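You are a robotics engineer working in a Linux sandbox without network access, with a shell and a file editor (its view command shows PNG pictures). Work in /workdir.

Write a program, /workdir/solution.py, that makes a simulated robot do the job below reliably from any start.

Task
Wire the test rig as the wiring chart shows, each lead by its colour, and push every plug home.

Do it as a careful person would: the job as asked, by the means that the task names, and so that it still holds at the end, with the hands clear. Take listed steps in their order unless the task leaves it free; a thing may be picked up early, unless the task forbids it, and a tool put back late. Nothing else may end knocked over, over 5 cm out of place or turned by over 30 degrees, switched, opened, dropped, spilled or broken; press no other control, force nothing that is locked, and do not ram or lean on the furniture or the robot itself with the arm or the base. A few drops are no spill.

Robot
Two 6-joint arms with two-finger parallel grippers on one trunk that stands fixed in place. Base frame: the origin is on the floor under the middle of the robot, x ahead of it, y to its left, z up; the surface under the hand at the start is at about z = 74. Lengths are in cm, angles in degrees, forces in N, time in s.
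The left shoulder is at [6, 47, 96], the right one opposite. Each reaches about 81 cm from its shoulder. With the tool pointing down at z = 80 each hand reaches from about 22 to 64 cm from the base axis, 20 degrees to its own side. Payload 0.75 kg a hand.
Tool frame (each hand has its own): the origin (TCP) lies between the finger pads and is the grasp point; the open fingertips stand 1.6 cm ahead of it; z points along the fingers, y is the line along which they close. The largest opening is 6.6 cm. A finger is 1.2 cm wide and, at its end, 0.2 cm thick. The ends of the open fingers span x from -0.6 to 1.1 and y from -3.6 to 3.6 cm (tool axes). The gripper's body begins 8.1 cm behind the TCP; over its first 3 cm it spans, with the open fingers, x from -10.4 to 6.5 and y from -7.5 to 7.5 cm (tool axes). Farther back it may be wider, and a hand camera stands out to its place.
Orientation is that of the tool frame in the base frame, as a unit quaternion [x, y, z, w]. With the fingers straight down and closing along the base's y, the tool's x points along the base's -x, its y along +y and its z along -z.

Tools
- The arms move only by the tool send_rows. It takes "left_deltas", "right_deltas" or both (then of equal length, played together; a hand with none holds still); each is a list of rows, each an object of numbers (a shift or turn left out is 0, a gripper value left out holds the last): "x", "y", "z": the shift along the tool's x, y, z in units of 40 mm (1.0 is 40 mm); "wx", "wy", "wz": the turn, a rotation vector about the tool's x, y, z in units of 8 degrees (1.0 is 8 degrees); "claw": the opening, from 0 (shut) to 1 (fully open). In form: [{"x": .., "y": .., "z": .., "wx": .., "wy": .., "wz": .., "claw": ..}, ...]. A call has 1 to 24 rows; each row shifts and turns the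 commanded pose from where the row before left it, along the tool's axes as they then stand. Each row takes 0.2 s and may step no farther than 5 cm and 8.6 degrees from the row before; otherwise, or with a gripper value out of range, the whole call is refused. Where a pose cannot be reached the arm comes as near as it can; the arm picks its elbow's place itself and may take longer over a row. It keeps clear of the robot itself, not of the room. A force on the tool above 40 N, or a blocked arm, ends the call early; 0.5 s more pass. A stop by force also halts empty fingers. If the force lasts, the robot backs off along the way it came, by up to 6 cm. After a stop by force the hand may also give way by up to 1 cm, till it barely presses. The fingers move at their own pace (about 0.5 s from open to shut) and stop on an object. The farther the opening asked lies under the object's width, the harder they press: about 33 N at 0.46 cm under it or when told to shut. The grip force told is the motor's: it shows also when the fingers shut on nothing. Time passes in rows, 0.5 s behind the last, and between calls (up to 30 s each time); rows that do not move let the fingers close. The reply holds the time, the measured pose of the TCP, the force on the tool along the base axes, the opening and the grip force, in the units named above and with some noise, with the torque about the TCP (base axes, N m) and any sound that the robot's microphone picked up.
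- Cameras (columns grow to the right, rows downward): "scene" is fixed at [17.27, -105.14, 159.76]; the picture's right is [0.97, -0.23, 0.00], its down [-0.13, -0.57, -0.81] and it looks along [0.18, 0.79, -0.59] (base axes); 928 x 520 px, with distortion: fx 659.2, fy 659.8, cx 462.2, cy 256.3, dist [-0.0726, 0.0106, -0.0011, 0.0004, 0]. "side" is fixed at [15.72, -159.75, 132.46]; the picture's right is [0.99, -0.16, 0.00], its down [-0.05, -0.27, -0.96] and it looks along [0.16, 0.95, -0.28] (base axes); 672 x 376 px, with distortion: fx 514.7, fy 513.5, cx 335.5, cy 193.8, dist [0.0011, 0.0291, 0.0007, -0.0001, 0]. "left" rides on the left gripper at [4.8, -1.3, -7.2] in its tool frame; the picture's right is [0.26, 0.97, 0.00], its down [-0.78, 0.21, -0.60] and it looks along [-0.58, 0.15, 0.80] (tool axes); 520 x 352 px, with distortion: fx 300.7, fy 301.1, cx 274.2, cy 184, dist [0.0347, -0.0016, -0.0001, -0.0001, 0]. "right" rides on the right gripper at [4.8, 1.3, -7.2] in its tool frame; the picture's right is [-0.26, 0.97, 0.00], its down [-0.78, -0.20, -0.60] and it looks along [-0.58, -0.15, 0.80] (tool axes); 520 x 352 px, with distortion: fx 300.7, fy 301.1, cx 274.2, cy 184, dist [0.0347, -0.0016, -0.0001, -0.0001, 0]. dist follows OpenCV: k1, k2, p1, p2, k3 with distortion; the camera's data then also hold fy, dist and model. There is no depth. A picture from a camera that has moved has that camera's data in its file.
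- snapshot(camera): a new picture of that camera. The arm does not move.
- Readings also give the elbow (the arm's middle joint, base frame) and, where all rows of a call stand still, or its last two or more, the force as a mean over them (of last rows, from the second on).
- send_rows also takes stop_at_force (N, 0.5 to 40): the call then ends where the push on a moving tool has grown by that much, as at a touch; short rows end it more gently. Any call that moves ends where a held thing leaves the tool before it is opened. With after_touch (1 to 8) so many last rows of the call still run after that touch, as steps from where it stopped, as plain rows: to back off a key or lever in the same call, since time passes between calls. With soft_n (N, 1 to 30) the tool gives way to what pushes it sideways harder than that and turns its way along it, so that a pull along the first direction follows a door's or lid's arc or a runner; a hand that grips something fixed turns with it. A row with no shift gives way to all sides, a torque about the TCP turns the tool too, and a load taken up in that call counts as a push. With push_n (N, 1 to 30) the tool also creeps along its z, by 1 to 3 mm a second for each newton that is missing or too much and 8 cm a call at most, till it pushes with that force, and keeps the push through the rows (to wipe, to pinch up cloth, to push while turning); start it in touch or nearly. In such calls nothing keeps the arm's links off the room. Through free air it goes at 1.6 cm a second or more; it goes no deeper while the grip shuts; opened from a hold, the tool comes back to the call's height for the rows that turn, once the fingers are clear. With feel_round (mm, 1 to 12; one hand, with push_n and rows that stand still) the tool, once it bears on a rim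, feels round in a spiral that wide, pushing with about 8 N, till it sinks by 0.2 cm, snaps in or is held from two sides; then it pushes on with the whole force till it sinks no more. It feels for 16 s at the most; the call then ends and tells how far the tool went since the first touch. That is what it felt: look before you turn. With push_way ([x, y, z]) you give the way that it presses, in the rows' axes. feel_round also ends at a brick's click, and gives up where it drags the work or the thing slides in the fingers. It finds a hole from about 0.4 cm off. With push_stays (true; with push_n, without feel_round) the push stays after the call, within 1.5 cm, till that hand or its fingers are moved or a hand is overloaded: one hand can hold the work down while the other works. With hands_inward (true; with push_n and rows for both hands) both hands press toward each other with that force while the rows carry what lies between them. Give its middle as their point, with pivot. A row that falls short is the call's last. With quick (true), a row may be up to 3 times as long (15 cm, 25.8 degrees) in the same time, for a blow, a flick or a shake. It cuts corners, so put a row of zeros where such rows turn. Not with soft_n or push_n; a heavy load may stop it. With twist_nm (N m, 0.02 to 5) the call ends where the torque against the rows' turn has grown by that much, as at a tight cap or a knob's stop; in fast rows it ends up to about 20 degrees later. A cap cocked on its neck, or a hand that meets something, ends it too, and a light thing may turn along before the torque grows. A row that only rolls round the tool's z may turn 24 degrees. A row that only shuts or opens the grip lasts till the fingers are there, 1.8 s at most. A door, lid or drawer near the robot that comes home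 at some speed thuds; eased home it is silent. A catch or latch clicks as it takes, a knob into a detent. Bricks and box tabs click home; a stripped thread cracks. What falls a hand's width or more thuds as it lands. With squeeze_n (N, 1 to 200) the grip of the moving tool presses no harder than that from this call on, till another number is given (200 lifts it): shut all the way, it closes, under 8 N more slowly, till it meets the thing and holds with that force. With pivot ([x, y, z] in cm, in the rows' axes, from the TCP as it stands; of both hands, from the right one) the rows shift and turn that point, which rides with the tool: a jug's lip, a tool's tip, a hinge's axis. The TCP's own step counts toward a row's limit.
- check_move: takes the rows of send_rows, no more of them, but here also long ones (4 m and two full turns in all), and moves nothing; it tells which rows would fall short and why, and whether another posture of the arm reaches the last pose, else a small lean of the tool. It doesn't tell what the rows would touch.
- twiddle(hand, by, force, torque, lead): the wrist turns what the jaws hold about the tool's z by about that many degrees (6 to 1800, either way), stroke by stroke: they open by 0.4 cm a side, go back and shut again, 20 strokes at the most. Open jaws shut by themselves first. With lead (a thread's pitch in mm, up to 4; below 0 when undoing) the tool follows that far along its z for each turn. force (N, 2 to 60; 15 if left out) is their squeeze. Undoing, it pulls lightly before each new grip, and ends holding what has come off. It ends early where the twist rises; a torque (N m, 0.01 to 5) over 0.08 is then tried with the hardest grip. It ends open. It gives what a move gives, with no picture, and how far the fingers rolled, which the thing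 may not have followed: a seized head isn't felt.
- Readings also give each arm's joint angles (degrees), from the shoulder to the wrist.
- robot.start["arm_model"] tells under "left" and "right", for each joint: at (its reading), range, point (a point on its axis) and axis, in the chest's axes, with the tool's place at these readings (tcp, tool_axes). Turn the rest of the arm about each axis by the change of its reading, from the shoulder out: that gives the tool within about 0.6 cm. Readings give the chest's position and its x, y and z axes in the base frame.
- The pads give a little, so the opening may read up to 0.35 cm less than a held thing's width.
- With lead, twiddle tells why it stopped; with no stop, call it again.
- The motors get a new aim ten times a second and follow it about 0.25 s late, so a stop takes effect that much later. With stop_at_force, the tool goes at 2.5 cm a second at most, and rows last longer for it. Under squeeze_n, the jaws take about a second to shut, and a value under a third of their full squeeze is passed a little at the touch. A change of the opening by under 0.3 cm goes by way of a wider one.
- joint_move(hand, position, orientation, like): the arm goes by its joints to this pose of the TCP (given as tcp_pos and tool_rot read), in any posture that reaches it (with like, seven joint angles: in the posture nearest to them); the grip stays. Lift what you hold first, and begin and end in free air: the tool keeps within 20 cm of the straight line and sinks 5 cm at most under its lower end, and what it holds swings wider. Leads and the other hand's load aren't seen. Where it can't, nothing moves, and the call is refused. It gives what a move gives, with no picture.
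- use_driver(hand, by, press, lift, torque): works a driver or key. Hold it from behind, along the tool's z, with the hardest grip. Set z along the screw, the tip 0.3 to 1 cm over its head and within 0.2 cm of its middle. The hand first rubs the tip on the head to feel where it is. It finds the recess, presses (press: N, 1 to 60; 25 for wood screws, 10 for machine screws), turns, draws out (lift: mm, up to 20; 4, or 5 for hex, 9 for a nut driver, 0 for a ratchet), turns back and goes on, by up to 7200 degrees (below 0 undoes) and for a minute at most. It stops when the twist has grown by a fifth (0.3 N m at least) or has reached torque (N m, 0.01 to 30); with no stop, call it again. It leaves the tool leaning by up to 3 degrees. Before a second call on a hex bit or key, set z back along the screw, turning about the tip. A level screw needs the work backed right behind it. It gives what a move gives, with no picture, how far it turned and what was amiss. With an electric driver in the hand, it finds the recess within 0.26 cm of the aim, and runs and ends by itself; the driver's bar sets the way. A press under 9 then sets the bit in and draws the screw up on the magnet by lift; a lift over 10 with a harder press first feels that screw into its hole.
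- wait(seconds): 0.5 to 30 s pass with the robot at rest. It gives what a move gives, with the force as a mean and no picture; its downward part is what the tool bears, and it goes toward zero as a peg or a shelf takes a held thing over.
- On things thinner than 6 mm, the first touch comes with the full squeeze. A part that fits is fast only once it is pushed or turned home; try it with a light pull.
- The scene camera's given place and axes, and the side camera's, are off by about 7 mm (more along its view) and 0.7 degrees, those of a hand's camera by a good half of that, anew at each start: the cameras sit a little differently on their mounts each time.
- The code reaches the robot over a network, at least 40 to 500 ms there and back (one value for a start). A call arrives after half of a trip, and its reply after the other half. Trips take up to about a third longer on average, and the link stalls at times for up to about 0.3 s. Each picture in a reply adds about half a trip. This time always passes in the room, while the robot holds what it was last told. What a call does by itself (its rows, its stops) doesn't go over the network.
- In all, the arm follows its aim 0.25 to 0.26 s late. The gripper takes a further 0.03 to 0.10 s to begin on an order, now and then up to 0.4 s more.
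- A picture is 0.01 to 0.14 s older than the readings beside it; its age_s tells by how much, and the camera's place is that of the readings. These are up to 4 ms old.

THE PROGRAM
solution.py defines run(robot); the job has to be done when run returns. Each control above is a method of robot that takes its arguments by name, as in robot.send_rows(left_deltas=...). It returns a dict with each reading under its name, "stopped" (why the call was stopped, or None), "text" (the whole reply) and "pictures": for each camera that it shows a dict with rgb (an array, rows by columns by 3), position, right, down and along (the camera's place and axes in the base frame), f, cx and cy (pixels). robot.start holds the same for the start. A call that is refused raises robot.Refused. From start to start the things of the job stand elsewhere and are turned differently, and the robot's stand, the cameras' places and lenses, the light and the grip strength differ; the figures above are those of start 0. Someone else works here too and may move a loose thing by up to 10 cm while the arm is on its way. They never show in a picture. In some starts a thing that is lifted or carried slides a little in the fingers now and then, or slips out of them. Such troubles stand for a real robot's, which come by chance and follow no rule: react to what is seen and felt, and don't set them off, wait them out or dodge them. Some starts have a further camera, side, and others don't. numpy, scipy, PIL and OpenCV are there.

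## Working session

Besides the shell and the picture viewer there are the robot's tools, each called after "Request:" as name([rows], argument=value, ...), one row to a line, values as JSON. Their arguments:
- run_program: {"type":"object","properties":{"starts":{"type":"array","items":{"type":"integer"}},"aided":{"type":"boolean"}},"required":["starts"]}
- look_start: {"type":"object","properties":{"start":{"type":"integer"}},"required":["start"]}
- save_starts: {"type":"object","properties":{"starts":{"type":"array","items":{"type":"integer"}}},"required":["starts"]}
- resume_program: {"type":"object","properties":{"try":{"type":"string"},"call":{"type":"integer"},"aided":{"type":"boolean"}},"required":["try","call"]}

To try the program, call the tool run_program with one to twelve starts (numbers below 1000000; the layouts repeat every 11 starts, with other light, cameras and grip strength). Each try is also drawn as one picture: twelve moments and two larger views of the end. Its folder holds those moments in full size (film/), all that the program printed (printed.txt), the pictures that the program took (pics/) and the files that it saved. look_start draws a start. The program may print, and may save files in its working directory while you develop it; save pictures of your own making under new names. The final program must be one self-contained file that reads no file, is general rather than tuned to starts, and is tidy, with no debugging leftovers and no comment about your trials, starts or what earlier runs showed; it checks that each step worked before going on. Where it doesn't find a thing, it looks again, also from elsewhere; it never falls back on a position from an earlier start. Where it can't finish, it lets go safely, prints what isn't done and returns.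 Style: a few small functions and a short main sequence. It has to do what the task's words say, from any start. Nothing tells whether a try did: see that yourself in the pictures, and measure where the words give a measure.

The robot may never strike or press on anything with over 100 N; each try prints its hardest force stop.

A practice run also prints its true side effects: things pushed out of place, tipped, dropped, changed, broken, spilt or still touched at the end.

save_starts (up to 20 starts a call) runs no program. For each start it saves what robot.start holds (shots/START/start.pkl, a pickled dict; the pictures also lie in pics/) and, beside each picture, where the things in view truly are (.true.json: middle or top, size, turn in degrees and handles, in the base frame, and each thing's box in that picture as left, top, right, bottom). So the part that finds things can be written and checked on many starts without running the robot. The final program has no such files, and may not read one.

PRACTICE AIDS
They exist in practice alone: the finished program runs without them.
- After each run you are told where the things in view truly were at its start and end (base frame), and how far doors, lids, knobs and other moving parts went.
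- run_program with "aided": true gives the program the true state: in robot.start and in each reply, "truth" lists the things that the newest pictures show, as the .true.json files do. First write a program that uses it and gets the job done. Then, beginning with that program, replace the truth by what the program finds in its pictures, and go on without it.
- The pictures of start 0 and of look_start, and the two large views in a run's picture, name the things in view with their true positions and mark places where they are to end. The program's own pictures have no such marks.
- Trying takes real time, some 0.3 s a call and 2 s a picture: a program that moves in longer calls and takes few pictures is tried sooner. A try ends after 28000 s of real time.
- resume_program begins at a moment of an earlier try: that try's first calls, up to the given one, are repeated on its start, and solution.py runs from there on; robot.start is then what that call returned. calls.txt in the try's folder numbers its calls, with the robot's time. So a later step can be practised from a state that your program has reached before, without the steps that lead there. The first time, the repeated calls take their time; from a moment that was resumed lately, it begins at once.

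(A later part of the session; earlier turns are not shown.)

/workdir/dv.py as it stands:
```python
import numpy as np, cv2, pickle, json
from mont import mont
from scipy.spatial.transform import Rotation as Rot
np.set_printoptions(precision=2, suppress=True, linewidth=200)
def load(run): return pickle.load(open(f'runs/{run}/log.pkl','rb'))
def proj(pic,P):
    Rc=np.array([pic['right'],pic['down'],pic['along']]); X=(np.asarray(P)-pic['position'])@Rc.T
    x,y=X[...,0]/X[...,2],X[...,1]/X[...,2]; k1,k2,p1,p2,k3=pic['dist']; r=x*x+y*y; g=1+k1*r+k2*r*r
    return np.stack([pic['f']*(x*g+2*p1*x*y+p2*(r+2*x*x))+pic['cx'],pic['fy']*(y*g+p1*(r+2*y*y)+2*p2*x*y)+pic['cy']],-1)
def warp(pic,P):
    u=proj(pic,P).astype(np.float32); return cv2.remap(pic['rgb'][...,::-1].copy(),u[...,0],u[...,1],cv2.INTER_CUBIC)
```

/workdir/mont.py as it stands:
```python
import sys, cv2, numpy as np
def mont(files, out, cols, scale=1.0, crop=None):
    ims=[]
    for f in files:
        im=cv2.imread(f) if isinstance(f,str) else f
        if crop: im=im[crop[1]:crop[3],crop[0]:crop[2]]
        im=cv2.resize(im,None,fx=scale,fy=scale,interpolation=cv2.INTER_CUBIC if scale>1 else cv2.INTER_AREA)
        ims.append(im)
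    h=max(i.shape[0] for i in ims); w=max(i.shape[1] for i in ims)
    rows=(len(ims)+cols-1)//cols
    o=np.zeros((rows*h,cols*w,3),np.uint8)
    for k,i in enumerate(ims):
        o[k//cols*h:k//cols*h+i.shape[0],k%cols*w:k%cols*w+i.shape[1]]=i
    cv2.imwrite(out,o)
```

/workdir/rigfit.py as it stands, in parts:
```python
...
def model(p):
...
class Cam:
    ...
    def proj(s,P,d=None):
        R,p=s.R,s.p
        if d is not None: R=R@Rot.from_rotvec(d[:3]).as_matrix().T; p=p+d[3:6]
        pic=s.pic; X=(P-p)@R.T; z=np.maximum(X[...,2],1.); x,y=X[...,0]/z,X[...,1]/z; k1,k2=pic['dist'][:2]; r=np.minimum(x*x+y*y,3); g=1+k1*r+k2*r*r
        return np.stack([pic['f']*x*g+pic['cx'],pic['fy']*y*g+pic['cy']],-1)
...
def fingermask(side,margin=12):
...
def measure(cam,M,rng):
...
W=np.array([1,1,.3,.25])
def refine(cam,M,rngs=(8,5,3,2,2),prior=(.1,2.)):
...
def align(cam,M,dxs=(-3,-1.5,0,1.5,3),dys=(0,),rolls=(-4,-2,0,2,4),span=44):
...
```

Request:
run_program(starts=[0,1,2,7,9])

```text
start 0: the program ran to its end; ended at 101 s after 100 calls; force stops 0; side effects: none; picture: runs/004_start0/film.png
truly, at the start (base frame, cm): red lead middle [36.0, 39.3, 74.3]; red plug middle [48.0, 42.7, 74.6], turned -89.0 degrees; red plug middle [48.2, 36.5, 74.6], turned -89.0 degrees; orange lead middle [35.6, 17.8, 74.7]; orange plug middle [47.8, 17.9, 74.6], turned -101.0 degrees; orange plug middle [46.6, 11.8, 74.6], turned -101.0 degrees; blue lead middle [26.2, 18.0, 74.2]; blue plug middle [36.3, 25.8, 74.7], turned -67.0 degrees; blue plug middle [38.7, 20.1, 74.7], turned -67.0 degrees; white lead middle [34.0, -6.0, 74.3]; white plug middle [46.5, -5.1, 74.6], turned -100.0 degrees; white plug middle [45.4, -11.2, 74.6], turned -100.0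 degrees; purple lead middle [39.1, 7.8, 74.3]; purple plug middle [51.6, 6.4, 74.6], turned -111.0 degrees; purple plug middle [49.4, 0.6, 74.6], turned -111.0 degrees; green lead middle [36.4, -37.9, 74.3]
truly, at the end (base frame, cm): red lead middle [36.0, 39.3, 74.3]; red plug middle [48.0, 42.7, 74.6], turned -89.0 degrees; red plug middle [48.2, 36.5, 74.6], turned -89.0 degrees; orange lead middle [35.6, 17.8, 74.7]; orange plug middle [47.8, 17.9, 74.6], turned -101.0 degrees; orange plug middle [46.6, 11.8, 74.6], turned -101.0 degrees; blue lead middle [26.2, 18.0, 74.2]; blue plug middle [36.3, 25.8, 74.7], turned -67.0 degrees; blue plug middle [38.7, 20.1, 74.7], turned -67.0 degrees; white lead middle [34.0, -6.0, 74.3]; white plug middle [46.5, -5.1, 74.6], turned -100.0 degrees; white plug middle [45.4, -11.2, 74.6], turned -100.0 degrees; purple lead middle [39.1, 7.8, 74.3]; purple plug middle [51.6, 6.4, 74.6], turned -111.0 degrees; purple plug middle [49.4, 0.6, 74.6], turned -111.0 degrees; green lead middle [36.4, -37.9, 74.3]

start 1: the program ran to its end; ended at 91 s after 100 calls; force stops 0; side effects: none; picture: runs/004_start1/film.png
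truly, at the start (base frame, cm): red lead middle [33.1, 37.8, 74.3]; red plug middle [44.9, 42.1, 74.6], turned -85.0 degrees; red plug middle [45.5, 35.9, 74.6], turned -85.0 degrees; orange lead middle [37.8, 18.1, 74.8]; orange plug middle [50.1, 19.4, 74.6], turned -99.0 degrees; orange plug middle [49.1, 13.2, 74.6], turned -99.0 degrees; blue lead middle [29.7, 17.3, 74.3]; blue plug middle [41.8, 21.0, 74.7], turned -87.0 degrees; blue plug middle [42.1, 14.8, 74.7], turned -87.0 degrees; white lead middle [34.2, -5.6, 74.4]; white plug middle [47.0, -6.9, 74.6], turned -110.0 degrees; white plug middle [44.1, -12.6, 74.6], turned -108.0 degrees; purple lead middle [33.7, -1.0, 74.4]; purple plug middle [44.1, 6.1, 74.6], turned -73.0 degrees; purple plug middle [46.0, 0.2, 74.6], turned -72.0 degrees; green lead middle [34.8, -38.9, 74.3]
truly, at the end (base frame, cm): red lead middle [33.1, 37.8, 74.3]; red plug middle [44.9, 42.1, 74.6], turned -85.0 degrees; red plug middle [45.5, 35.9, 74.6], turned -85.0 degrees; orange lead middle [37.8, 18.1, 74.8]; orange plug middle [50.1, 19.4, 74.6], turned -99.0 degrees; orange plug middle [49.1, 13.2, 74.6], turned -99.0 degrees; blue lead middle [29.7, 17.3, 74.3]; blue plug middle [41.8, 21.0, 74.7], turned -87.0 degrees; blue plug middle [42.1, 14.8, 74.7], turned -87.0 degrees; white lead middle [34.2, -5.6, 74.4]; white plug middle [47.0, -6.9, 74.6], turned -110.0 degrees; white plug middle [44.1, -12.6, 74.6], turned -108.0 degrees; purple lead middle [33.7, -1.0, 74.4]; purple plug middle [44.1, 6.1, 74.6], turned -73.0 degrees; purple plug middle [46.0, 0.2, 74.6], turned -72.0 degrees; green lead middle [34.8, -38.9, 74.3]

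start 2: the program ran to its end; ended at 93 s after 100 calls; force stops 0; side effects: none; picture: runs/004_start2/film.png
truly, at the start (base frame, cm): red lead middle [37.5, 41.0, 74.4]; red plug middle [50.2, 45.3, 74.6], turned -82.0 degrees; red plug middle [48.7, 40.0, 74.6], turned -80.0 degrees; orange lead middle [31.5, 15.1, 74.3]; orange plug middle [43.4, 19.3, 74.6], turned -85.0 degrees; orange plug middle [43.9, 13.1, 74.6], turned -85.0 degrees; blue lead middle [41.0, 33.4, 74.4]; blue plug middle [53.4, 33.9, 74.7], turned -103.0 degrees; blue plug middle [52.6, 27.8, 74.7], turned -102.0 degrees; white lead middle [38.5, -9.0, 74.3]; white plug middle [50.4, -5.4, 74.6], turned -87.0 degrees; white plug middle [50.7, -11.6, 74.6], turned -87.0 degrees; purple lead middle [40.2, 3.0, 74.3]; purple plug middle [52.0, 7.2, 74.6], turned -85.0 degrees; purple plug middle [52.6, 1.0, 74.6], turned -85.0 degrees; green lead middle [29.4, -33.2, 74.4]
truly, at the end (base frame, cm): red lead middle [37.5, 41.0, 74.4]; red plug middle [50.2, 45.3, 74.6], turned -82.0 degrees; red plug middle [48.7, 40.0, 74.6], turned -80.0 degrees; orange lead middle [31.5, 15.1, 74.3]; orange plug middle [43.4, 19.3, 74.6], turned -85.0 degrees; orange plug middle [43.9, 13.1, 74.6], turned -85.0 degrees; blue lead middle [41.0, 33.4, 74.4]; blue plug middle [53.4, 33.9, 74.7], turned -103.0 degrees; blue plug middle [52.6, 27.8, 74.7], turned -102.0 degrees; white lead middle [38.5, -9.0, 74.3]; white plug middle [50.4, -5.4, 74.6], turned -87.0 degrees; white plug middle [50.7, -11.6, 74.6], turned -87.0 degrees; purple lead middle [40.2, 3.0, 74.3]; purple plug middle [52.0, 7.2, 74.6], turned -85.0 degrees; purple plug middle [52.6, 1.0, 74.6],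 turned -85.0 degrees; green lead middle [29.4, -33.2, 74.4]

start 7: the program ran to its end; ended at 126 s after 100 calls; force stops 0; side effects: none; picture: runs/004_start7/film.png
truly, at the start (base frame, cm): red lead middle [35.5, 49.0, 74.3]; red plug middle [48.0, 48.0, 74.6], turned -109.0 degrees; red plug middle [46.0, 42.1, 74.6], turned -109.0 degrees; orange lead middle [29.0, 13.9, 74.3]; orange plug middle [38.4, 22.8, 74.6], turned -59.0 degrees; orange plug middle [40.5, 17.3, 74.7], turned -59.0 degrees; blue lead middle [34.7, 31.8, 74.3]; blue plug middle [46.7, 36.0, 74.7], turned -85.0 degrees; blue plug middle [47.2, 29.8, 74.7], turned -85.0 degrees; white lead middle [27.4, -8.0, 74.3]; white plug middle [38.2, -1.6, 74.6], turned -74.0 degrees; white plug middle [39.9, -7.6, 74.6], turned -74.0 degrees; purple lead middle [35.0, 8.2, 74.4]; purple plug middle [47.2, 10.9, 74.6], turned -89.0 degrees; purple plug middle [47.2, 4.9, 74.6], turned -93.0 degrees; green lead middle [35.8, -35.1, 74.3]
truly, at the end (base frame, cm): red lead middle [35.5, 49.0, 74.3]; red plug middle [48.0, 48.0, 74.6], turned -109.0 degrees; red plug middle [46.0, 42.1, 74.6], turned -109.0 degrees; orange lead middle [29.0, 13.9, 74.3]; orange plug middle [38.4, 22.8, 74.6], turned -59.0 degrees; orange plug middle [40.5, 17.3, 74.7], turned -59.0 degrees; blue lead middle [34.7, 31.8, 74.3]; blue plug middle [46.7, 36.0, 74.7], turned -85.0 degrees; blue plug middle [47.2, 29.8, 74.7], turned -85.0 degrees; white lead middle [27.4, -8.0, 74.3]; white plug middle [38.2, -1.6, 74.6], turned -74.0 degrees; white plug middle [39.9, -7.6, 74.6], turned -74.0 degrees; purple lead middle [35.0, 8.2, 74.4]; purple plug middle [47.2, 10.9, 74.6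], turned -89.0 degrees; purple plug middle [47.2, 4.9, 74.6], turned -93.0 degrees; green lead middle [35.8, -35.1, 74.3]

start 9: the program ran to its end; ended at 105 s after 100 calls; force stops 0; side effects: none; picture: runs/004_start9/film.png
truly, at the start (base frame, cm): red lead middle [34.9, 32.2, 74.3]; red plug middle [44.3, 40.4, 74.6], turned -63.0 degrees; red plug middle [47.1, 34.9, 74.6], turned -63.0 degrees; orange lead middle [32.8, 8.6, 74.4]; orange plug middle [45.3, 9.5, 74.6], turned -100.0 degrees; orange plug middle [44.2, 3.3, 74.6], turned -100.0 degrees; blue lead middle [35.3, 22.4, 74.3]; blue plug middle [47.0, 27.3, 74.7], turned -82.0 degrees; blue plug middle [48.0, 21.1, 74.7], turned -82.0 degrees; white lead middle [31.5, -11.2, 74.4]; white plug middle [42.0, -4.1, 74.6], turned -69.0 degrees; white plug middle [43.8, -10.0, 74.6], turned -70.0 degrees; purple lead middle [40.4, 5.3, 74.3]; purple plug middle [52.8, 5.1, 74.6], turned -106.0 degrees; purple plug middle [51.3, -0.9, 74.6], turned -105.0 degrees; green lead middle [30.8, -37.5, 74.3]
truly, at the end (base frame, cm): red lead middle [34.9, 32.2, 74.3]; red plug middle [44.3, 40.4, 74.6], turned -63.0 degrees; red plug middle [47.1, 34.9, 74.6], turned -63.0 degrees; orange lead middle [32.8, 8.6, 74.4]; orange plug middle [45.3, 9.5, 74.6], turned -100.0 degrees; orange plug middle [44.2, 3.3, 74.6], turned -100.0 degrees; blue lead middle [35.3, 22.4, 74.3]; blue plug middle [47.0, 27.3, 74.7], turned -82.0 degrees; blue plug middle [48.0, 21.1, 74.7], turned -82.0 degrees; white lead middle [31.5, -11.2, 74.4]; white plug middle [42.0, -4.1, 74.6], turned -69.0 degrees; white plug middle [43.8, -10.0, 74.6], turned -70.0 degrees; purple lead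 middle [40.4, 5.3, 74.3]; purple plug middle [52.8, 5.1, 74.6], turned -106.0 degrees; purple plug middle [51.3, -0.9, 74.6], turned -105.0 degrees; green lead middle [30.8, -37.5, 74.3]
```

```bash
cd /workdir; cat > cal1.py <<'E'
from rigfit import *
par,_=pickle.load(open('ba.pkl','rb')); par.update(h1=6.4,h2=6.4,h4=6.4,h6=6.4,h3=8.2); M=model(par)
ORG={0:(54.3,2.35),1:(56.2,2.3),2:(55.3,2.05),7:(49.85,6.14),9:(55.5,1.9)}
out={}
for s,o in ORG.items():
    L=load(f'004_start{s}'); org=np.r_[o,74]; out[s]=dict(start={k:v for k,v in L[0][1].items() if k!='pictures'},org=org,views=[])
    for t,r in L[1:-1]:
        if t[1]!='rig': continue
        cam=Cam(r['pictures'][t[0]],org); cam.mask=fingermask(t[0]); n=align(cam,M,dxs=(-1.5,0,1.5),rolls=(-6,-3,0,3,6),span=50)
        if n[0]>50 and np.linalg.norm(cam.p-cam.p0)<3.5:
            idx,q,nn,c=measure(cam,M,2); cam.im=cam.mask=None; cam.pic={k:v for k,v in cam.pic.items() if k!='rgb'}
            out[s]['views'].append((t[0],cam,{k:v for k,v in r.items() if k!='pictures'},M[0][idx],q,nn,W[M[3][idx]]))
    print(s,len(out[s]['views']))
pickle.dump(out,open('cal1.pkl','wb'))
E
python3 cal1.py; python3 -c "
from dv import *
L=load('004_start0')
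mont([r['pictures'][t[0]]['rgb'][...,::-1].copy() for t,r in L if t[1]=='fingers'][:6],'v/a.png',3,1.2)
print([r[t[0]+'_gripper_width'] for t,r in L if t[1]=='fingers'])
"
```

```text
0 34
1 28
2 33
7 33
9 35
[6.61, 4.0, 2.29, 1.29, 0.0, 6.61, 4.0, 2.3, 1.28, 0.0]
```

View /workdir/v/a.png

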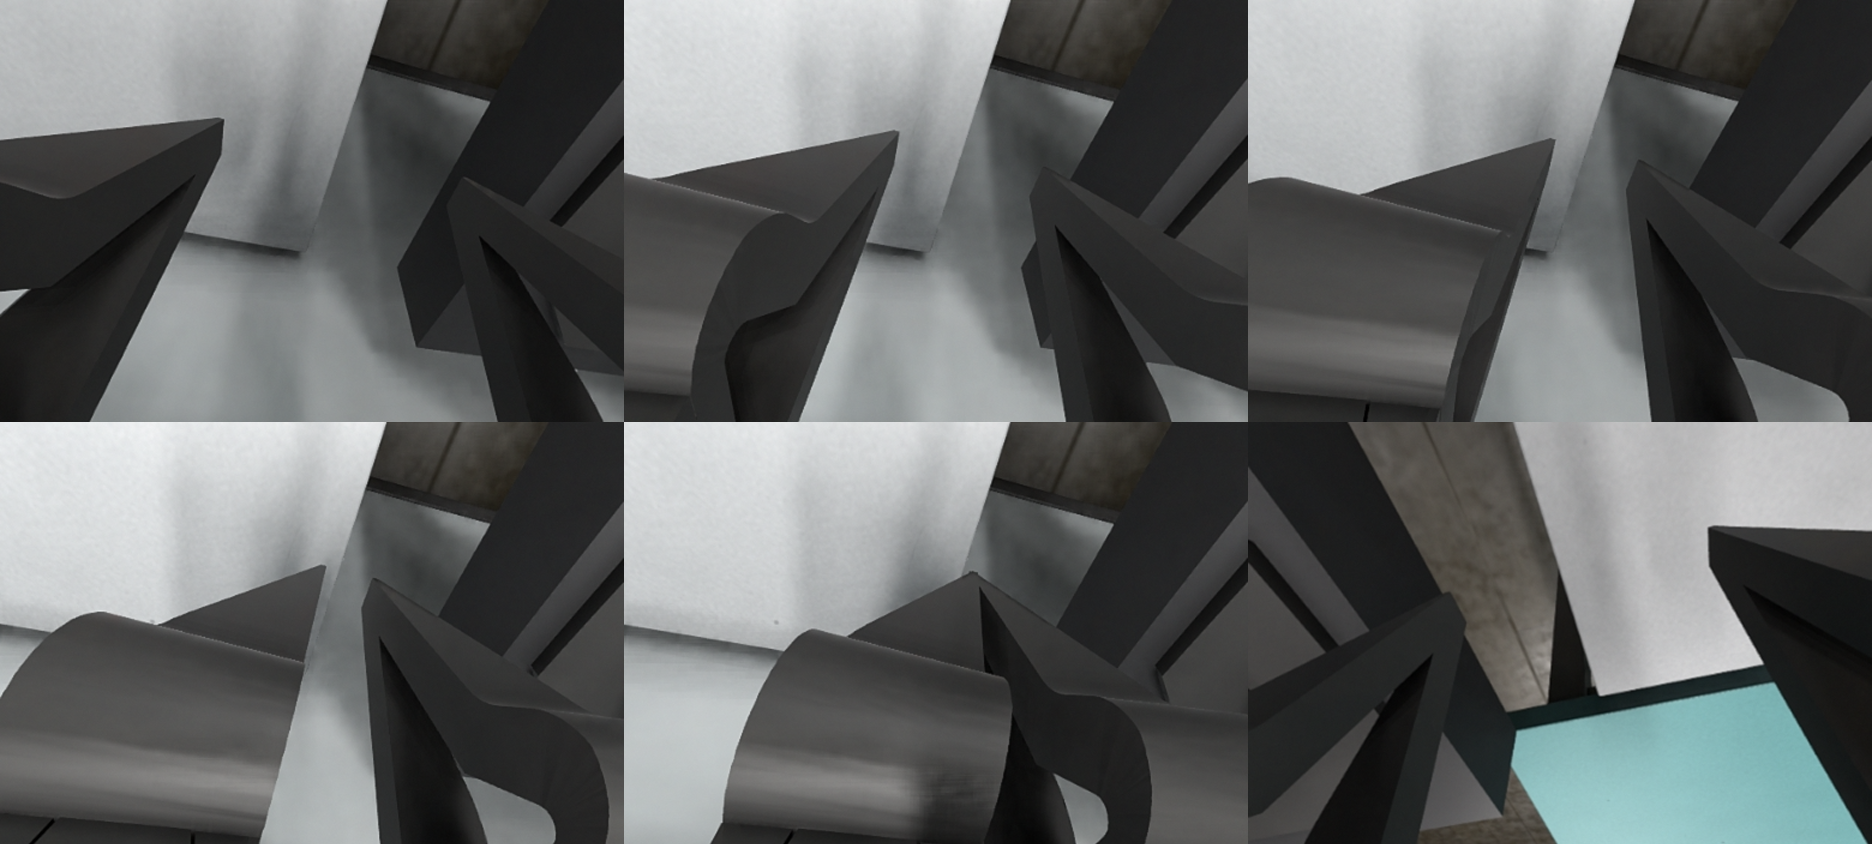

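```bash
cd /workdir; cat > cal2.py <<'E'
from rigfit import *
import sys
D=pickle.load(open('cal1.pkl','rb'))
J6=[0,1,3,4,5,6]
def fk(am,q):
    R=np.eye(3); t=np.zeros(3); pts=[];axs=[]
    for j in J6:
        a=np.array(am['axis'][j]); a/=np.linalg.norm(a); p=np.array(am['point'][j])+[0,0,96]
        pts.append(R@p+t); axs.append(R@a)
        Rj=Rot.from_rotvec(a*np.radians(q[j]-am['at'][j])).as_matrix(); t=R@(p-Rj@p)+t; R=R@Rj
    return np.array(pts),np.array(axs),R@(np.array(am['tcp'])+[0,0,96])+t,R@np.array(am['tool_axes']).T
if __name__=='__main__':
  for s in (0,7):
    d=D[s]
    for side,cam,r,P,q,n,w in d['views']:
        Rt=Rot.from_quat(r[side+'_tool_rot']).as_matrix(); p=np.array(r[side+'_tcp_pos'])-d['org']
        dR=cam.R.T@cam.R0; pt=cam.p+dR@(p-cam.p0)
        pts,axs,pf,Rf=fk(d['start']['arm_model'][side],r[side+'_joint angles'])
        if side=='left': print(s,side,p+d['org'],'dp',pt-p,'dr',Rot.from_matrix(dR).as_rotvec(degrees=True),'tool',Rt.T@Rot.from_matrix(dR).as_rotvec(degrees=True),np.array(r[side+'_joint angles'])[J6].round().astype(int),(pf-p-d['org']).round(2),len(P))
E
python3 cal2.py
```

```text
0 left [38.25 41.71 86.15] dp [-1.08  0.18 -0.35] dr [ 2.14  3.22 -0.27] tool [-0.76  3.76  0.57] [  6  -2 138  14  24 -25] [ 0.    0.01 -0.02] 149
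0 left [35.75 36.57 81.17] dp [-0.64  0.97  0.83] dr [ 2.21  4.98 -1.38] tool [-0.48  5.35  1.66] [ 21   5 144 -20   9  28] [ 0.01 -0.02  0.02] 188
0 left [37.68 31.59 84.01] dp [-0.07  0.82  0.39] dr [2.67 0.74 0.29] tool [-2.46  0.88  0.99] [ 34   5 138 -48  19  74] [ 0.03 -0.04  0.05] 153
0 left [35.84 26.54 86.53] dp [0.12 0.56 1.14] dr [3.42 4.04 0.87] tool [-2.09  4.93  0.15] [ 40   1 135 -30  20  47] [ 0.01 -0.04  0.05] 174
0 left [38.09 21.15 84.71] dp [-0.65  0.87 -0.44] dr [ 3.51 -1.32  0.69] tool [-3.75 -0.44  0.57] [ 43  14 118 -17  32  42] [0.02 0.02 0.02] 139
0 left [41.98 15.89 87.86] dp [-0.32  0.56  0.09] dr [ 3.11 -1.18  1.59] tool [-3.6  -0.77  0.19] [ 48  19 106 -32  37  64] [-0.03 -0.03  0.01] 212
0 left [42.64 10.55 87.32] dp [-0.41  0.74  0.1 ] dr [ 4.53 -0.04  2.11] tool [-4.76  1.27 -0.85] [ 48  29  86 -10  52  37] [-0.03 -0.01 -0.03] 174
0 left [35.71  5.41 86.16] dp [-0.28  0.64  0.1 ] dr [ 3.4  -1.72  2.15] tool [-4.28 -0.67 -0.55] [ 61  28  92 -23  46  58] [-0.02 -0.04  0.04] 217
0 left [43.63 -0.04 84.42] dp [-0.23  0.85  0.23] dr [ 3.51 -2.13  3.15] tool [-4.16 -2.54 -1.75] [ 58  53  49 -21  70  71] [-0.05 -0.02 -0.02] 151
0 left [41.04  0.26 85.48] dp [-0.35  0.67  0.13] dr [ 2.84 -1.21  2.12] tool [-3.72 -0.2  -0.36] [ 60  39  76 -27  46  56] [-0.05 -0.01  0.03] 182
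0 left [43.91  5.4  84.92] dp [-0.34  0.61  0.08] dr [ 2.72 -1.95  1.82] tool [-3.5  -1.48 -0.1 ] [ 55  37  82 -32  45  66] [0.02 0.03 0.01] 181
0 left [35.21 10.64 82.92] dp [0.1  0.73 0.13] dr [ 3.41 -3.03  1.83] tool [-2.93 -3.85 -0.89] [ 60  30  95 -26  53  92] [ 0.02  0.04 -0.01] 215
0 left [36.9  15.87 80.58] dp [-0.35  0.63 -0.15] dr [ 2.58 -1.85  0.53] tool [-2.94 -0.91  0.96] [ 52  22 119 -46  22  74] [-0.04 -0.01 -0.01] 160
0 left [35.86 21.23 81.57] dp [-0.33  0.58 -0.19] dr [ 4.04 -1.4   1.44] tool [-4.29 -1.36 -0.32] [ 47  18 118 -21  35  62] [ 0.02 -0.    0.02] 186
0 left [39.75 26.18 81.06] dp [-0.48  1.35  1.47] dr [ 1.49  2.12 -2.51] tool [-0.22  2.02  2.98] [ 42  18 126 -55  25  94] [ 0.02  0.01 -0.  ] 139
0 left [35.17 31.22 83.17] dp [-0.8   1.58 -0.02] dr [ 2.21 -1.96 -1.5 ] tool [-1.18 -2.22  2.16] [ 38   5 137 -39  26  79] [-0.02  0.    0.03] 141
0 left [34.49 36.55 84.15] dp [-0.14  0.82 -0.  ] dr [ 3.15 -0.28  0.64] tool [-3.08 -0.64  0.73] [ 30  -2 145 -42  22  74] [ 0.01 -0.04  0.02] 96
7 left [38.18 41.55 85.95] dp [0.09 0.56 0.27] dr [-4.87 -0.8   5.57] tool [ 1.99 -2.51 -6.72] [  6  -2 138  14  24 -26] [-0.02  0.03 -0.01] 113
7 left [35.82 36.48 81.12] dp [0.2  0.53 1.38] dr [-4.18  4.58  6.1 ] tool [ 2.32  3.5  -7.61] [ 21   5 144 -18   9  26] [-0.01 -0.04  0.01] 152
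7 left [37.63 31.57 83.84] dp [-0.6   0.89  0.89] dr [-5.91  4.5   3.57] tool [ 3.78  4.2  -6.  ] [ 34   5 137 -46  19  73] [-0.02  0.05 -0.01] 128
7 left [35.74 26.53 86.43] dp [-0.25 -0.24  0.14] dr [-4.49  1.74  6.27] tool [ 1.39  0.22 -7.78] [ 40   1 135 -29  20  46] [ 0.   -0.01  0.05] 131
7 left [37.94 21.21 84.58] dp [-0.4   0.04 -0.26] dr [-5.22  0.48  4.93] tool [ 3.29 -0.8  -6.35] [ 43  14 118 -17  32  43] [-0.03  0.03 -0.06] 95
7 left [41.87 15.91 87.86] dp [-0.43  0.04 -0.2 ] dr [-4.89  2.01  4.76] tool [ 2.21  1.35 -6.63] [ 48  19 106 -31  37  63] [ 0.04 -0.02  0.01] 276
7 left [42.47 10.47 87.32] dp [-0.42 -0.3  -0.06] dr [-5.11  1.48  4.51] tool [ 3.91 -0.04 -5.77] [ 48  29  86 -10  52  37] [-0.03 -0.01 -0.02] 164
7 left [35.75  5.26 86.25] dp [-0.37 -0.18 -0.12] dr [-4.39  2.92  4.65] tool [ 2.87  1.65 -6.2 ] [ 61  29  91 -22  47  58] [-0.02 -0.04  0.03] 178
7 left [43.5   0.05 84.36] dp [-0.37 -0.17 -0.31] dr [-4.62  2.7   3.32] tool [ 2.76  3.28 -4.61] [ 58  53  50 -21  70  71] [-0.02  0.    0.02] 163
7 left [40.97  0.26 85.43] dp [-0.19 -0.08 -0.12] dr [-4.64  3.17  4.16] tool [ 2.76  1.56 -6.23] [ 60  39  75 -26  47  56] [-0.02 -0.02  0.02] 158
7 left [43.84  5.3  84.84] dp [-0.27  0.08 -0.24] dr [-4.75  2.84  4.29] tool [ 2.32  2.14 -6.26] [ 55  37  82 -31  45  66] [ 0.    0.   -0.02] 196
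7 left [35.12 10.65 82.88] dp [-0.52 -0.14 -0.24] dr [-3.81  2.92  5.33] tool [ 0.76  3.92 -5.95] [ 60  30  96 -26  53  92] [0.01 0.01 0.01] 231
7 left [36.95 15.67 80.62] dp [-0.38  0.15 -0.1 ] dr [-4.34  2.2   5.75] tool [ 1.56  0.71 -7.34] [ 52  22 118 -45  22  73] [0.03 0.02 0.  ] 132
7 left [35.71 21.16 81.41] dp [-0.07 -0.25  1.26] dr [-4.01  6.62  6.34] tool [ 2.28  6.68 -7.09] [ 47  19 118 -20  35  62] [0.01 0.02 0.  ] 161
7 left [39.73 26.06 81.  ] dp [-0.33  0.27  0.82] dr [-4.04  7.19  6.21] tool [ 0.17  7.45 -7.14] [ 42  18 126 -54  25  93] [-0.   -0.05  0.03] 113
7 left [35.03 31.1  83.22] dp [-1.06  0.42  0.18] dr [-5.04  1.6   4.72] tool [ 2.55  2.22 -6.23] [ 38   5 137 -39  26  79] [-0.01 -0.01  0.  ] 182
7 left [34.42 36.53 84.32] dp [-0.84  0.32 -0.16] dr [-5.2   0.2   5.25] tool [ 2.45  0.77 -6.94] [ 30  -2 145 -41  22  73] [-0.   -0.03 -0.03] 124
7 left [43.02 41.74 84.65] dp [-0.38  0.19 -0.16] dr [-4.84 -1.28  5.79] tool [ 3.08  0.06 -7.01] [ 12   9 125 -14  31  40] [-0.03 -0.02 -0.  ] 129
```

```bash
cd /workdir; cat > cal3.py <<'E'
from cal2 import *
par,_=pickle.load(open('ba.pkl','rb')); par.update(h1=6.35,h2=6.35,h4=6.35,h6=6.35,h3=8.2)
ORG={0:(54.3,2.35),1:(56.2,2.3),2:(55.3,2.05),7:(49.85,6.14),9:(55.5,1.9)}
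def basis(am,r,side):
    """twists (rot, shift of the tcp) of error terms"""
    pts,axs,pf,Rf=fk(am,r[side+'_joint angles']); B=[]
    for p,a in zip(pts,axs): B.append(np.r_[a,np.cross(a,pf-p)])
    for a in Rf.T: B.append(np.r_[a,0,0,0])
    for a in Rf.T: B.append(np.r_[0,0,0,a])
    for a in np.eye(3): B.append(np.r_[a,0,0,0])
    for a in np.eye(3): B.append(np.r_[0,0,0,a])
    # gravity
    coms=[(pts[1]+pts[2])/2,(pts[2]+pts[4])/2,pts[5]]; ms=[.8,.9,1.]
    for j,f in ((1,0),(2,1),(3,2),(4,2)):
        tq=sum(m*np.cross(c-pts[j],[0,0,-1])@axs[j] for c,m in list(zip(coms,ms))[f:])/(60 if j==1 else 40 if j==2 else 10)
        B.append(B[j]*tq)
    return np.array(B).T,pf
views=[]
for s,o in ORG.items():
    L=load(f'004_start{s}'); am=L[0][1]['arm_model']; org=np.r_[o,74]
    good={(v[0],v[2]['time_s']):v[1] for v in D[s]['views']}
    for t,r in L[1:-1]:
        if t[1]!='rig' or (t[0],r['time_s']) not in good: continue
        cam=Cam(r['pictures'][t[0]],org); cam.mask=fingermask(t[0]); g=good[t[0],r['time_s']]; cam.R,cam.p=g.R,g.p
        cam.B,pf=basis(am[t[0]],r,t[0]); cam.tcp=pf-org; cam.s=s; cam.side=t[0]; cam.r=r; cam.org=org; views.append(cam)
def info(cam,M,rng):
    idx,q,n,c=measure(cam,M,rng); P=M[0][idx]; f=lambda P,d=None:((cam.proj(P,d)-q)*n).sum(1)
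    r=f(P); J=np.stack([(f(P,e*1e-4)-r)/1e-4 for e in np.eye(6)],1); w=W[M[3][idx]]**2/(1+(r/(rng/4))**2)**2
    H=J.T@(J*w[:,None])/.6**2; g=J.T@(w*r)/.6**2
    # deviation from reading as a twist about the tcp
    dR=cam.R.T@cam.R0; x=np.r_[Rot.from_matrix(dR).as_rotvec(),cam.p+dR@(cam.tcp-cam.p0)-cam.tcp]
    lever=dR@(cam.p0-cam.tcp); T=np.eye(6); T[3:,:3]=np.cross(np.eye(3),lever).T
    H=T.T@H@T; g=T.T@g
    return x-np.linalg.solve(H+np.eye(6)*1e-3,g),H
def place(cam,x):
    dR=Rot.from_rotvec(x[:3]).as_matrix(); cam.R=cam.R0@dR.T; cam.p=cam.tcp+x[3:]+dR@(cam.p0-cam.tcp)
def solve(vs,sig,slack=(.004,.08)):
    H=np.diag(1/sig**2); g=np.zeros(len(sig)); S=np.diag([slack[0]**2]*3+[slack[1]**2]*3); x=g
    for it in range(6):
        H=np.diag(1/sig**2); g=np.zeros(len(sig))
        for c in vs:
            Wt=np.linalg.inv(np.linalg.inv(c.H+np.eye(6)*1e-3)+S); e=c.x-c.B@x; w=1/(1+e@Wt@e/12) if it else 1
            H+=w*c.B.T@Wt@c.B; g+=w*c.B.T@Wt@c.x
        x=np.linalg.solve(H,g)
    return x
if __name__=='__main__':
    M=model(par)
    sig=np.array([.03]*6+[.03]*3+[.4]*3+[.01]*3+[2,2,.3]+[.03]*4)
    for rnd in range(3):
        for c in views: c.x,c.H=info(c,M,(3,4,2)[rnd])
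        for s in ORG:
            for side in ('left','right'):
                vs=[c for c in views if c.s==s and c.side==side]; x=solve(vs,sig)
                E=np.array([c.x-c.B@x for c in vs]); E[:,:3]*=57.3
                if rnd==2:
                    print(s,side,'joints',np.degrees(x[:6]),'toolrot',np.degrees(x[6:9]),'toolp',x[9:12],'brot',np.degrees(x[12:15]),'bp',x[15:18],'sag',np.degrees(x[18:]))
                    print('    mad',np.median(abs(E),0),'max',abs(E).max(0))
                    if s==0: print(np.c_[E,[c.tcp for c in vs],[c.r[side+'_tcp_pos']-c.r['cmd'][0] for c in vs]])
                for c in vs: place(c,c.B@x); refine(c,M,(4,3,2),prior=(.002,.05))
E
python3 cal3.py
```

```text
0 left joints [ 1.04  0.67  0.04 -3.95  2.23  2.13] toolrot [-0.21 -0.02 -2.13] toolp [-0.07 -0.25 -0.14] brot [0.56 0.09 0.02] bp [-0.18  0.53  0.17] sag [-0.05 -0.26  0.11  0.39]
    mad [0.06 0.28 0.14 0.04 0.05 0.06] max [0.51 0.91 1.02 0.24 0.43 0.33]
[[  0.06   0.35  -0.01   0.07   0.04   0.02 -16.05  39.37  12.13   0.08  -0.29   0.39]
 [ -0.17   0.91  -0.52   0.07   0.21   0.33 -18.54  34.2    7.19   0.28  -0.18   0.43]
 [ -0.21   0.35  -0.34   0.08   0.17   0.09 -16.59  29.2   10.06  -0.29   0.09  -0.3 ]
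 [  0.05   0.44   0.08   0.03  -0.05   0.12 -18.45  24.15  12.58  -0.2    0.29  -0.49]
 [ -0.08  -0.28  -0.14  -0.01   0.04  -0.06 -16.19  18.82  10.73  -0.08   0.15   0.24]
 [  0.05   0.12   0.02   0.02  -0.07   0.02 -12.35  13.51  13.87  -0.03   0.14   0.11]
 [  0.01   0.38  -0.17   0.04   0.04   0.11 -11.69   8.19  13.29  -0.12   0.05   0.16]
 [  0.02   0.17   0.03   0.04   0.     0.04 -18.61   3.02  12.2    0.01   0.16  -0.87]
 [  0.02   0.08   0.06   0.02  -0.     0.02 -10.72  -2.41  10.4    0.05  -0.04   0.15]
 [ -0.04   0.3    0.     0.04  -0.03   0.04 -13.31  -2.1   11.51   0.17   0.26  -1.2 ]
 [ -0.05  -0.07  -0.13   0.01  -0.02  -0.08 -10.37   3.08  10.93   0.02   0.15  -1.07]
 [  0.1   -0.21   0.14   0.06  -0.02  -0.04 -19.07   8.33   8.91   0.18   0.14  -0.66]
 [ -0.11  -0.29  -0.26   0.     0.08  -0.08 -17.44  13.51   6.57   0.02   0.12  -0.46]
 [  0.12  -0.19   0.19  -0.04  -0.09  -0.02 -18.42  18.88   7.59  -0.26   0.23  -0.55]
 [ -0.21   0.11  -0.4   -0.17   0.08   0.14 -14.53  23.84   7.06   0.01  -0.07  -0.11]
 [ -0.51  -0.51  -1.02  -0.24   0.43  -0.04 -19.15  28.87   9.2    0.15  -0.28  -0.14]
 [  0.01  -0.12  -0.09   0.07   0.12  -0.11 -19.8   34.16  10.17  -0.01  -0.2   -0.14]]
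0 right joints [-0.1   0.49 -0.26 -0.1  -0.62  0.17] toolrot [0.15 0.19 0.17] toolp [-0.38 -0.1   0.29] brot [0.1  0.28 0.15] bp [-1.23  0.78  0.03] sag [-0.2   0.16  0.09 -0.07]
    mad [0.05 0.16 0.12 0.03 0.03 0.04] max [0.79 0.34 1.36 0.06 0.57 0.16]
[[ -0.79   0.34  -1.36  -0.01   0.57   0.16 -18.68 -32.15  13.04   0.22   0.19   0.56]
 [ -0.11  -0.14  -0.16   0.     0.07  -0.04 -11.34 -27.79   8.91  -0.36   0.06   0.14]
 [ -0.04   0.02  -0.02   0.03   0.02  -0.01 -11.69 -23.45  11.16  -0.18  -0.1    0.18]
 [  0.03   0.14  -0.02   0.05  -0.01   0.06 -17.57 -18.68  12.8    0.02   0.18  -0.36]
 [  0.1    0.29   0.09   0.05  -0.05   0.05 -13.79 -14.35  11.28  -0.16  -0.01   0.3 ]
 [ -0.07   0.07  -0.17   0.04   0.03  -0.   -15.97  -9.81  10.86  -0.18   0.04   0.19]
 [ -0.05   0.17  -0.03   0.02  -0.02   0.01 -11.25  -5.45  10.71   0.04  -0.11   0.18]
 [ -0.04  -0.29  -0.12  -0.06   0.08  -0.03 -16.93  -1.     9.18   0.11  -0.15  -1.06]
 [ -0.01  -0.09   0.03  -0.04  -0.01  -0.01 -12.24   2.61  10.97  -1.06  -1.04  -0.02]
 [  0.05  -0.16   0.13  -0.04  -0.01  -0.   -14.67   2.11  12.45  -1.28  -1.52  -1.54]
 [  0.05   0.02   0.18  -0.03  -0.07  -0.   -11.74  -1.88  10.17  -0.74  -1.05  -1.42]
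 [  0.01   0.16   0.05   0.06  -0.03   0.05 -12.75  -6.48  12.32  -0.04  -1.12  -1.11]
 [ -0.02   0.34  -0.18   0.03   0.04   0.09 -19.71 -12.06   5.6    0.4   -2.19  -0.54]
 [ -0.04   0.1   -0.04   0.05   0.03  -0.   -10.67 -15.23   9.37   1.05  -0.92  -0.91]
 [  0.09   0.24   0.14  -0.01  -0.     0.09 -17.24 -20.65   8.     1.78  -1.79  -0.22]
 [ -0.07   0.25   0.02   0.01   0.     0.05 -12.79 -24.52   6.31   1.87  -1.18   0.14]
 [ -0.09   0.28  -0.4   -0.01   0.09   0.05  -9.57 -28.53   8.5    2.64  -0.73  -0.58]]
1 left joints [-0.38  0.23 -0.4   0.95 -1.    0.42] toolrot [ 0.   -0.02 -0.42] toolp [ 0.35 -0.16 -0.16] brot [0.2  0.08 0.06] bp [0.11 0.68 0.01] sag [ 0.02 -0.14 -0.43  0.27]
    mad [0.12 0.18 0.33 0.05 0.12 0.06] max [0.37 0.75 0.82 0.27 0.33 0.34]
1 right joints [ 1.62  0.5  -0.4  -6.38 -1.36 -1.71] toolrot [-0.05 -0.19 -1.71] toolp [-0.33  0.1  -0.27] brot [-0.23  0.04  0.27] bp [0.18 1.47 0.11] sag [ 0.19 -0.26 -0.19 -0.42]
    mad [0.09 0.2  0.09 0.03 0.05 0.04] max [0.55 0.71 0.82 0.1  0.32 0.19]
2 left joints [-0.05  0.19  0.31 -0.07 -0.92 -0.85] toolrot [-0.05  0.28  0.85] toolp [-0.22 -0.08 -0.4 ] brot [ 0.2   0.2  -0.16] bp [-0.38  0.27  0.19] sag [ 0.12 -0.46 -0.24  0.4 ]
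    mad [0.12 0.3  0.12 0.06 0.06 0.09] max [0.34 0.91 0.83 0.32 0.29 0.17]
2 right joints [-0.64  0.5  -0.66  1.59 -1.76 -0.4 ] toolrot [-0.09  0.06 -0.4 ] toolp [0.1  0.26 0.06] brot [0.19 0.29 0.06] bp [-0.97  0.43 -0.02] sag [-0.17 -0.16 -0.14 -0.17]
    mad [0.04 0.12 0.08 0.05 0.03 0.06] max [0.44 1.89 0.87 0.48 0.37 0.35]
7 left joints [-1.74  0.47 -0.07  4.64 -1.57  0.68] toolrot [ 0.15 -0.38 -0.68] toolp [-0.24  0.07 -0.01] brot [-0.28  0.09  0.04] bp [-1.07 -0.16  0.02] sag [-0.18 -0.25 -0.41  0.24]
    mad [0.14 0.22 0.2  0.05 0.06 0.05] max [0.38 1.16 0.5  0.23 0.19 0.24]
7 right joints [ 0.54  0.58 -0.42 -2.6  -0.49  1.69] toolrot [-0.16 -0.    1.69] toolp [-0.27 -0.03 -0.44] brot [ 0.01  0.32 -0.09] bp [-0.91 -0.2   0.17] sag [-0.01 -0.16  0.11 -0.11]
    mad [0.04 0.13 0.06 0.02 0.03 0.02] max [0.25 0.47 0.34 0.07 0.08 0.13]
9 left joints [ 0.14  0.44 -0.   -0.9  -0.45 -1.02] toolrot [-0.05 -0.04  1.02] toolp [ 0.06  0.02 -0.13] brot [ 0.26 -0.06 -0.2 ] bp [-0.2   0.16  0.05] sag [ 0.08 -0.35 -0.27  0.33]
    mad [0.14 0.23 0.15 0.06 0.11 0.07] max [0.36 0.54 0.89 0.2  0.37 0.18]
9 right joints [-0.94  0.36 -0.44  2.87 -0.11 -0.05] toolrot [ 0.02 -0.11 -0.04] toolp [ 0.28  0.19 -0.18] brot [ 0.19 -0.22  0.11] bp [ 0.    0.21 -0.03] sag [-0.39  0.4   0.23  0.04]
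    mad [0.13 0.21 0.14 0.05 0.05 0.06] max [0.71 0.7  1.45 0.15 0.65 0.32]
```

```bash
cd /workdir; cat > cal4.py <<'E'
from cal3 import *
import scipy.linalg as sl
sig=np.array([.04]*6+[.008]*3+[.35]*3+[.01]*3+[2,2,.3]+[.03]*4)
groups=[(s,side) for s in ORG for side in ('left','right')]
keys=[k for k in par if k not in('bot',)]
def joint(M,rng,scale=True):
    # per arm: 12; per start: x,y,yaw ; global: sag4, z, scale
    n=12*len(groups)+3*len(ORG)+6
    sg=np.r_[np.tile(sig[:12],len(groups)),np.tile([2,2,.02],len(ORG)),[.03]*4,.3,.03 if scale else 1e-6]
    vs=[]
    for c in views:
        c.x,c.H=info(c,M,rng); g=groups.index((c.s,c.side)); k=list(ORG).index(c.s); B=np.zeros((6,n)); B[:,12*g:12*g+12]=c.B[:,:12]; o=12*len(groups)+3*k
        B[:,o:o+2]=c.B[:,15:17]; B[:,o+2]=np.r_[0,0,1,np.cross([0,0,1],c.tcp)]; B[:,-6:-2]=c.B[:,18:]; B[:,-2]=c.B[:,17]; B[3:,-1]=c.p0
        v=type('V',(),{})(); v.B,v.x,v.H,v.c=B,c.x,c.H,c; vs.append(v)
    return solve(vs,sg,(.002,.05)),vs
for rnd in range(6):
    M=model(par); x,vs=joint(M,3)
    E=np.array([v.x-v.B@x for v in vs]); E[:,:3]*=57.3
    print('sag',np.degrees(x[-6:-2]),'z',x[-2].round(3),'scale',x[-1].round(4),'mad',np.median(abs(E),0))
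    for v in vs: place(v.c,v.B@x)
    dM=[]
    for k in keys:
        p2=dict(par); p2[k]+=1e-3; dM.append(model(p2)[0])
    H=np.eye(len(keys))*1e-1; g=np.zeros(len(keys)); rng=3
    for cam in views:
        idx,q,n,c=measure(cam,M,rng); P=M[0][idx]; f=lambda P,d=None:((cam.proj(P,d)-q)*n).sum(1)
        r=f(P); J=np.stack([(f(P,e*1e-4)-r)/1e-4 for e in np.eye(6)],1); B=np.stack([(f(d[idx])-r)/1e-3 for d in dM],1)
        w=W[M[3][idx]]**2/(1+(r/1.)**2)**2/.36
        A=np.linalg.inv(J.T@(J*w[:,None])+np.diag([1/.002**2]*3+[1/.05**2]*3)); JB=J.T@(B*w[:,None])
        H+=B.T@(B*w[:,None])-JB.T@A@JB; g+=B.T@(w*r)-JB.T@A@(J.T@(w*r))
    for k,d in zip(keys,-np.linalg.solve(H,g)): par[k]+=d
    sc=1+x[-1]
    for k in keys: par[k]/=sc
    M=model(par)
    for c in views: c.p=c.p/sc; refine(c,M,(3,2),prior=(.002,.05))
print({k:round(float(v),3) for k,v in par.items()})
x,vs=joint(M,2,False)
for g,k in enumerate(groups): print(k,np.degrees(x[12*g:12*g+9]),x[12*g+9:12*g+12])
print(x[120:135].reshape(-1,3)*[1,1,57.3])
for v in vs: place(v.c,v.B@x); v.c.im=v.c.mask=None
pickle.dump((par,x,views),open('cal4.pkl','wb'))
E
time python3 cal4.py
```

```text
sag [-0.22 -0.12  0.13  0.22] z 0.432 scale 0.0 mad [0.12 0.36 0.18 0.06 0.08 0.09]
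sag [-0.18 -0.07  0.03  0.15] z 0.179 scale 0.0002 mad [0.08 0.28 0.14 0.05 0.05 0.07]
sag [-0.14 -0.07 -0.02  0.12] z 0.058 scale 0.0001 mad [0.08 0.24 0.13 0.05 0.05 0.06]
sag [-0.12 -0.07 -0.05  0.1 ] z -0.009 scale -0.0001 mad [0.08 0.24 0.13 0.05 0.05 0.07]
sag [-0.1  -0.07 -0.06  0.09] z -0.058 scale -0.0001 mad [0.08 0.25 0.12 0.05 0.05 0.07]
sag [-0.09 -0.07 -0.07  0.09] z -0.086 scale -0.0001 mad [0.08 0.26 0.13 0.05 0.05 0.07]
{'pitch': 4.401, 'sz': 3.043, 'pw': 2.847, 'ph': 2.455, 'hd': 0.63, 'hj': 0.423, 'uw': 1.341, 'uh': 0.568, 'nw': 1.307, 'nh': 0.907, 'c0': 37.961, 'c1': 26.445, 'c2': 16.702, 'c4': -16.708, 'c5': -26.409, 'c6': -36.321, 'w0': 9.471, 'w1': 9.177, 'w2': 5.861, 'w3': 23.013, 'w4': 5.851, 'w5': 9.076, 'w6': 6.305, 'h0': 7.472, 'h1': 6.253, 'h2': 6.228, 'h3': 8.122, 'h4': 6.27, 'h5': 9.265, 'h6': 6.246, 'bot': 0.0}
(0, 'left') [ 0.52  0.63 -0.12 -4.19  2.42  4.25 -0.62 -0.05 -0.17] [-0.1  -0.32 -0.32]
(0, 'right') [ 0.8   0.03  0.11 -0.08 -0.8   0.33  0.27  0.16  0.01] [-0.4  -0.12  0.43]
(1, 'left') [-0.25  0.35 -0.49  0.85 -0.91  0.83 -0.11 -0.19 -0.03] [ 0.38 -0.33 -0.23]
(1, 'right') [ 1.99  1.12 -0.64 -6.61 -1.79 -3.15  0.34 -0.38 -0.13] [-0.49  0.35 -0.5 ]
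(2, 'left') [-0.44  0.39 -0.13 -0.12 -0.75 -1.91 -0.14  0.07  0.08] [-0.24 -0.18 -0.52]
(2, 'right') [-0.16  0.04 -0.56  1.61 -1.96 -0.78 -0.04 -0.03 -0.03] [0.1  0.23 0.25]
(7, 'left') [-1.66 -0.26  0.16  4.65 -1.54  1.36  0.28 -0.51 -0.05] [-0.17  0.09  0.13]
(7, 'right') [ 0.6   0.64 -0.55 -2.51 -0.48  3.35 -0.09 -0.09  0.13] [-0.36 -0.05 -0.63]
(9, 'left') [ 0.38  0.65 -0.31 -1.02 -0.32 -2.17 -0.14 -0.21  0.09] [ 0.04  0.02 -0.26]
(9, 'right') [-0.91 -0.46  0.1   2.86 -0.16 -0.06  0.   -0.16 -0.  ] [ 0.41  0.03 -0.03]
[[-0.63  0.04 -0.75]
 [ 0.24  0.93 -0.01]
 [-0.69  0.03 -0.42]
 [-0.93 -0.23 -0.  ]
 [ 0.01  0.33  0.16]]
real	0m10.538s
user	0m9.834s
sys	0m0.772s
```

```bash
cd /workdir; cat > fing.py <<'E'
from rigfit import *
par,x,views=pickle.load(open('cal4.pkl','rb'))
groups=[(s,side) for s in (0,1,2,7,9) for side in ('left','right')]
def toolcam(r,side,m=np.zeros(6)):
    c=Cam(r['pictures'][side]); Rt=Rot.from_quat(r[side+'_tool_rot']).as_matrix()
    sg=1 if side=='left' else -1
    c.R=np.array([[.26*sg,.97,0],[-.78,.21*sg,-.6],[-.58,.15*sg,.8]]); c.p=np.array([4.8,-1.3*sg,-7.2])
    c.R=NOM[side][0].copy(); c.p=NOM[side][1].copy()
    dR=Rot.from_rotvec(m[:3]).as_matrix(); c.R=c.R@dR.T; c.p=dR@c.p+m[3:]
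    return c
NOM={}
for side in ('left','right'):
    Rs=[];ps=[]
    for c in views:
        if c.side==side:
            Rt=Rot.from_quat(c.r[side+'_tool_rot']).as_matrix(); Rs.append(c.R0@Rt); ps.append(Rt.T@(c.p0+c.org-c.r[side+'_tcp_pos']))
    NOM[side]=(Rot.from_matrix(Rs).mean().as_matrix(),np.mean(ps,0))
if __name__=='__main__':
  print([(a.round(4).tolist(),b.round(3)) for a,b in NOM.values()])
  ims=[]
  for g in (0,1,2,3,6,7):
    s,side=groups[g]; L=[r for t,r in load(f'004_start{s}') if t==(side,'rig')]
    c=toolcam(L[0],side,x[12*g+6:12*g+12]); im=np.percentile([r['pictures'][side]['rgb'] for r in L],80,axis=0).astype(np.uint8)[...,::-1]; im=cv2.resize(im,None,fx=2,fy=2)
    for sy in (1,-1):
        for sx in (1,-1):
            u=c.proj(np.array([.6*sx,3.3*sy,1.6]))*2+.5; cv2.circle(im,tuple(u.round().astype(int)),3,(0,255,0),-1)
    ims.append(im[120:480,200:900])
  mont(ims,'v/a.png',2)
E
python3 fing.py
```

```text
[([[0.2563, 0.9666, -0.0005], [-0.7761, 0.2055, -0.5962], [-0.5762, 0.1532, 0.8028]], array([ 4.8 , -1.28, -7.23])), ([[-0.2557, 0.9668, -0.0004], [-0.7762, -0.2055, -0.5961], [-0.5764, -0.1521, 0.8029]], array([ 4.85,  1.29, -7.25]))]
```

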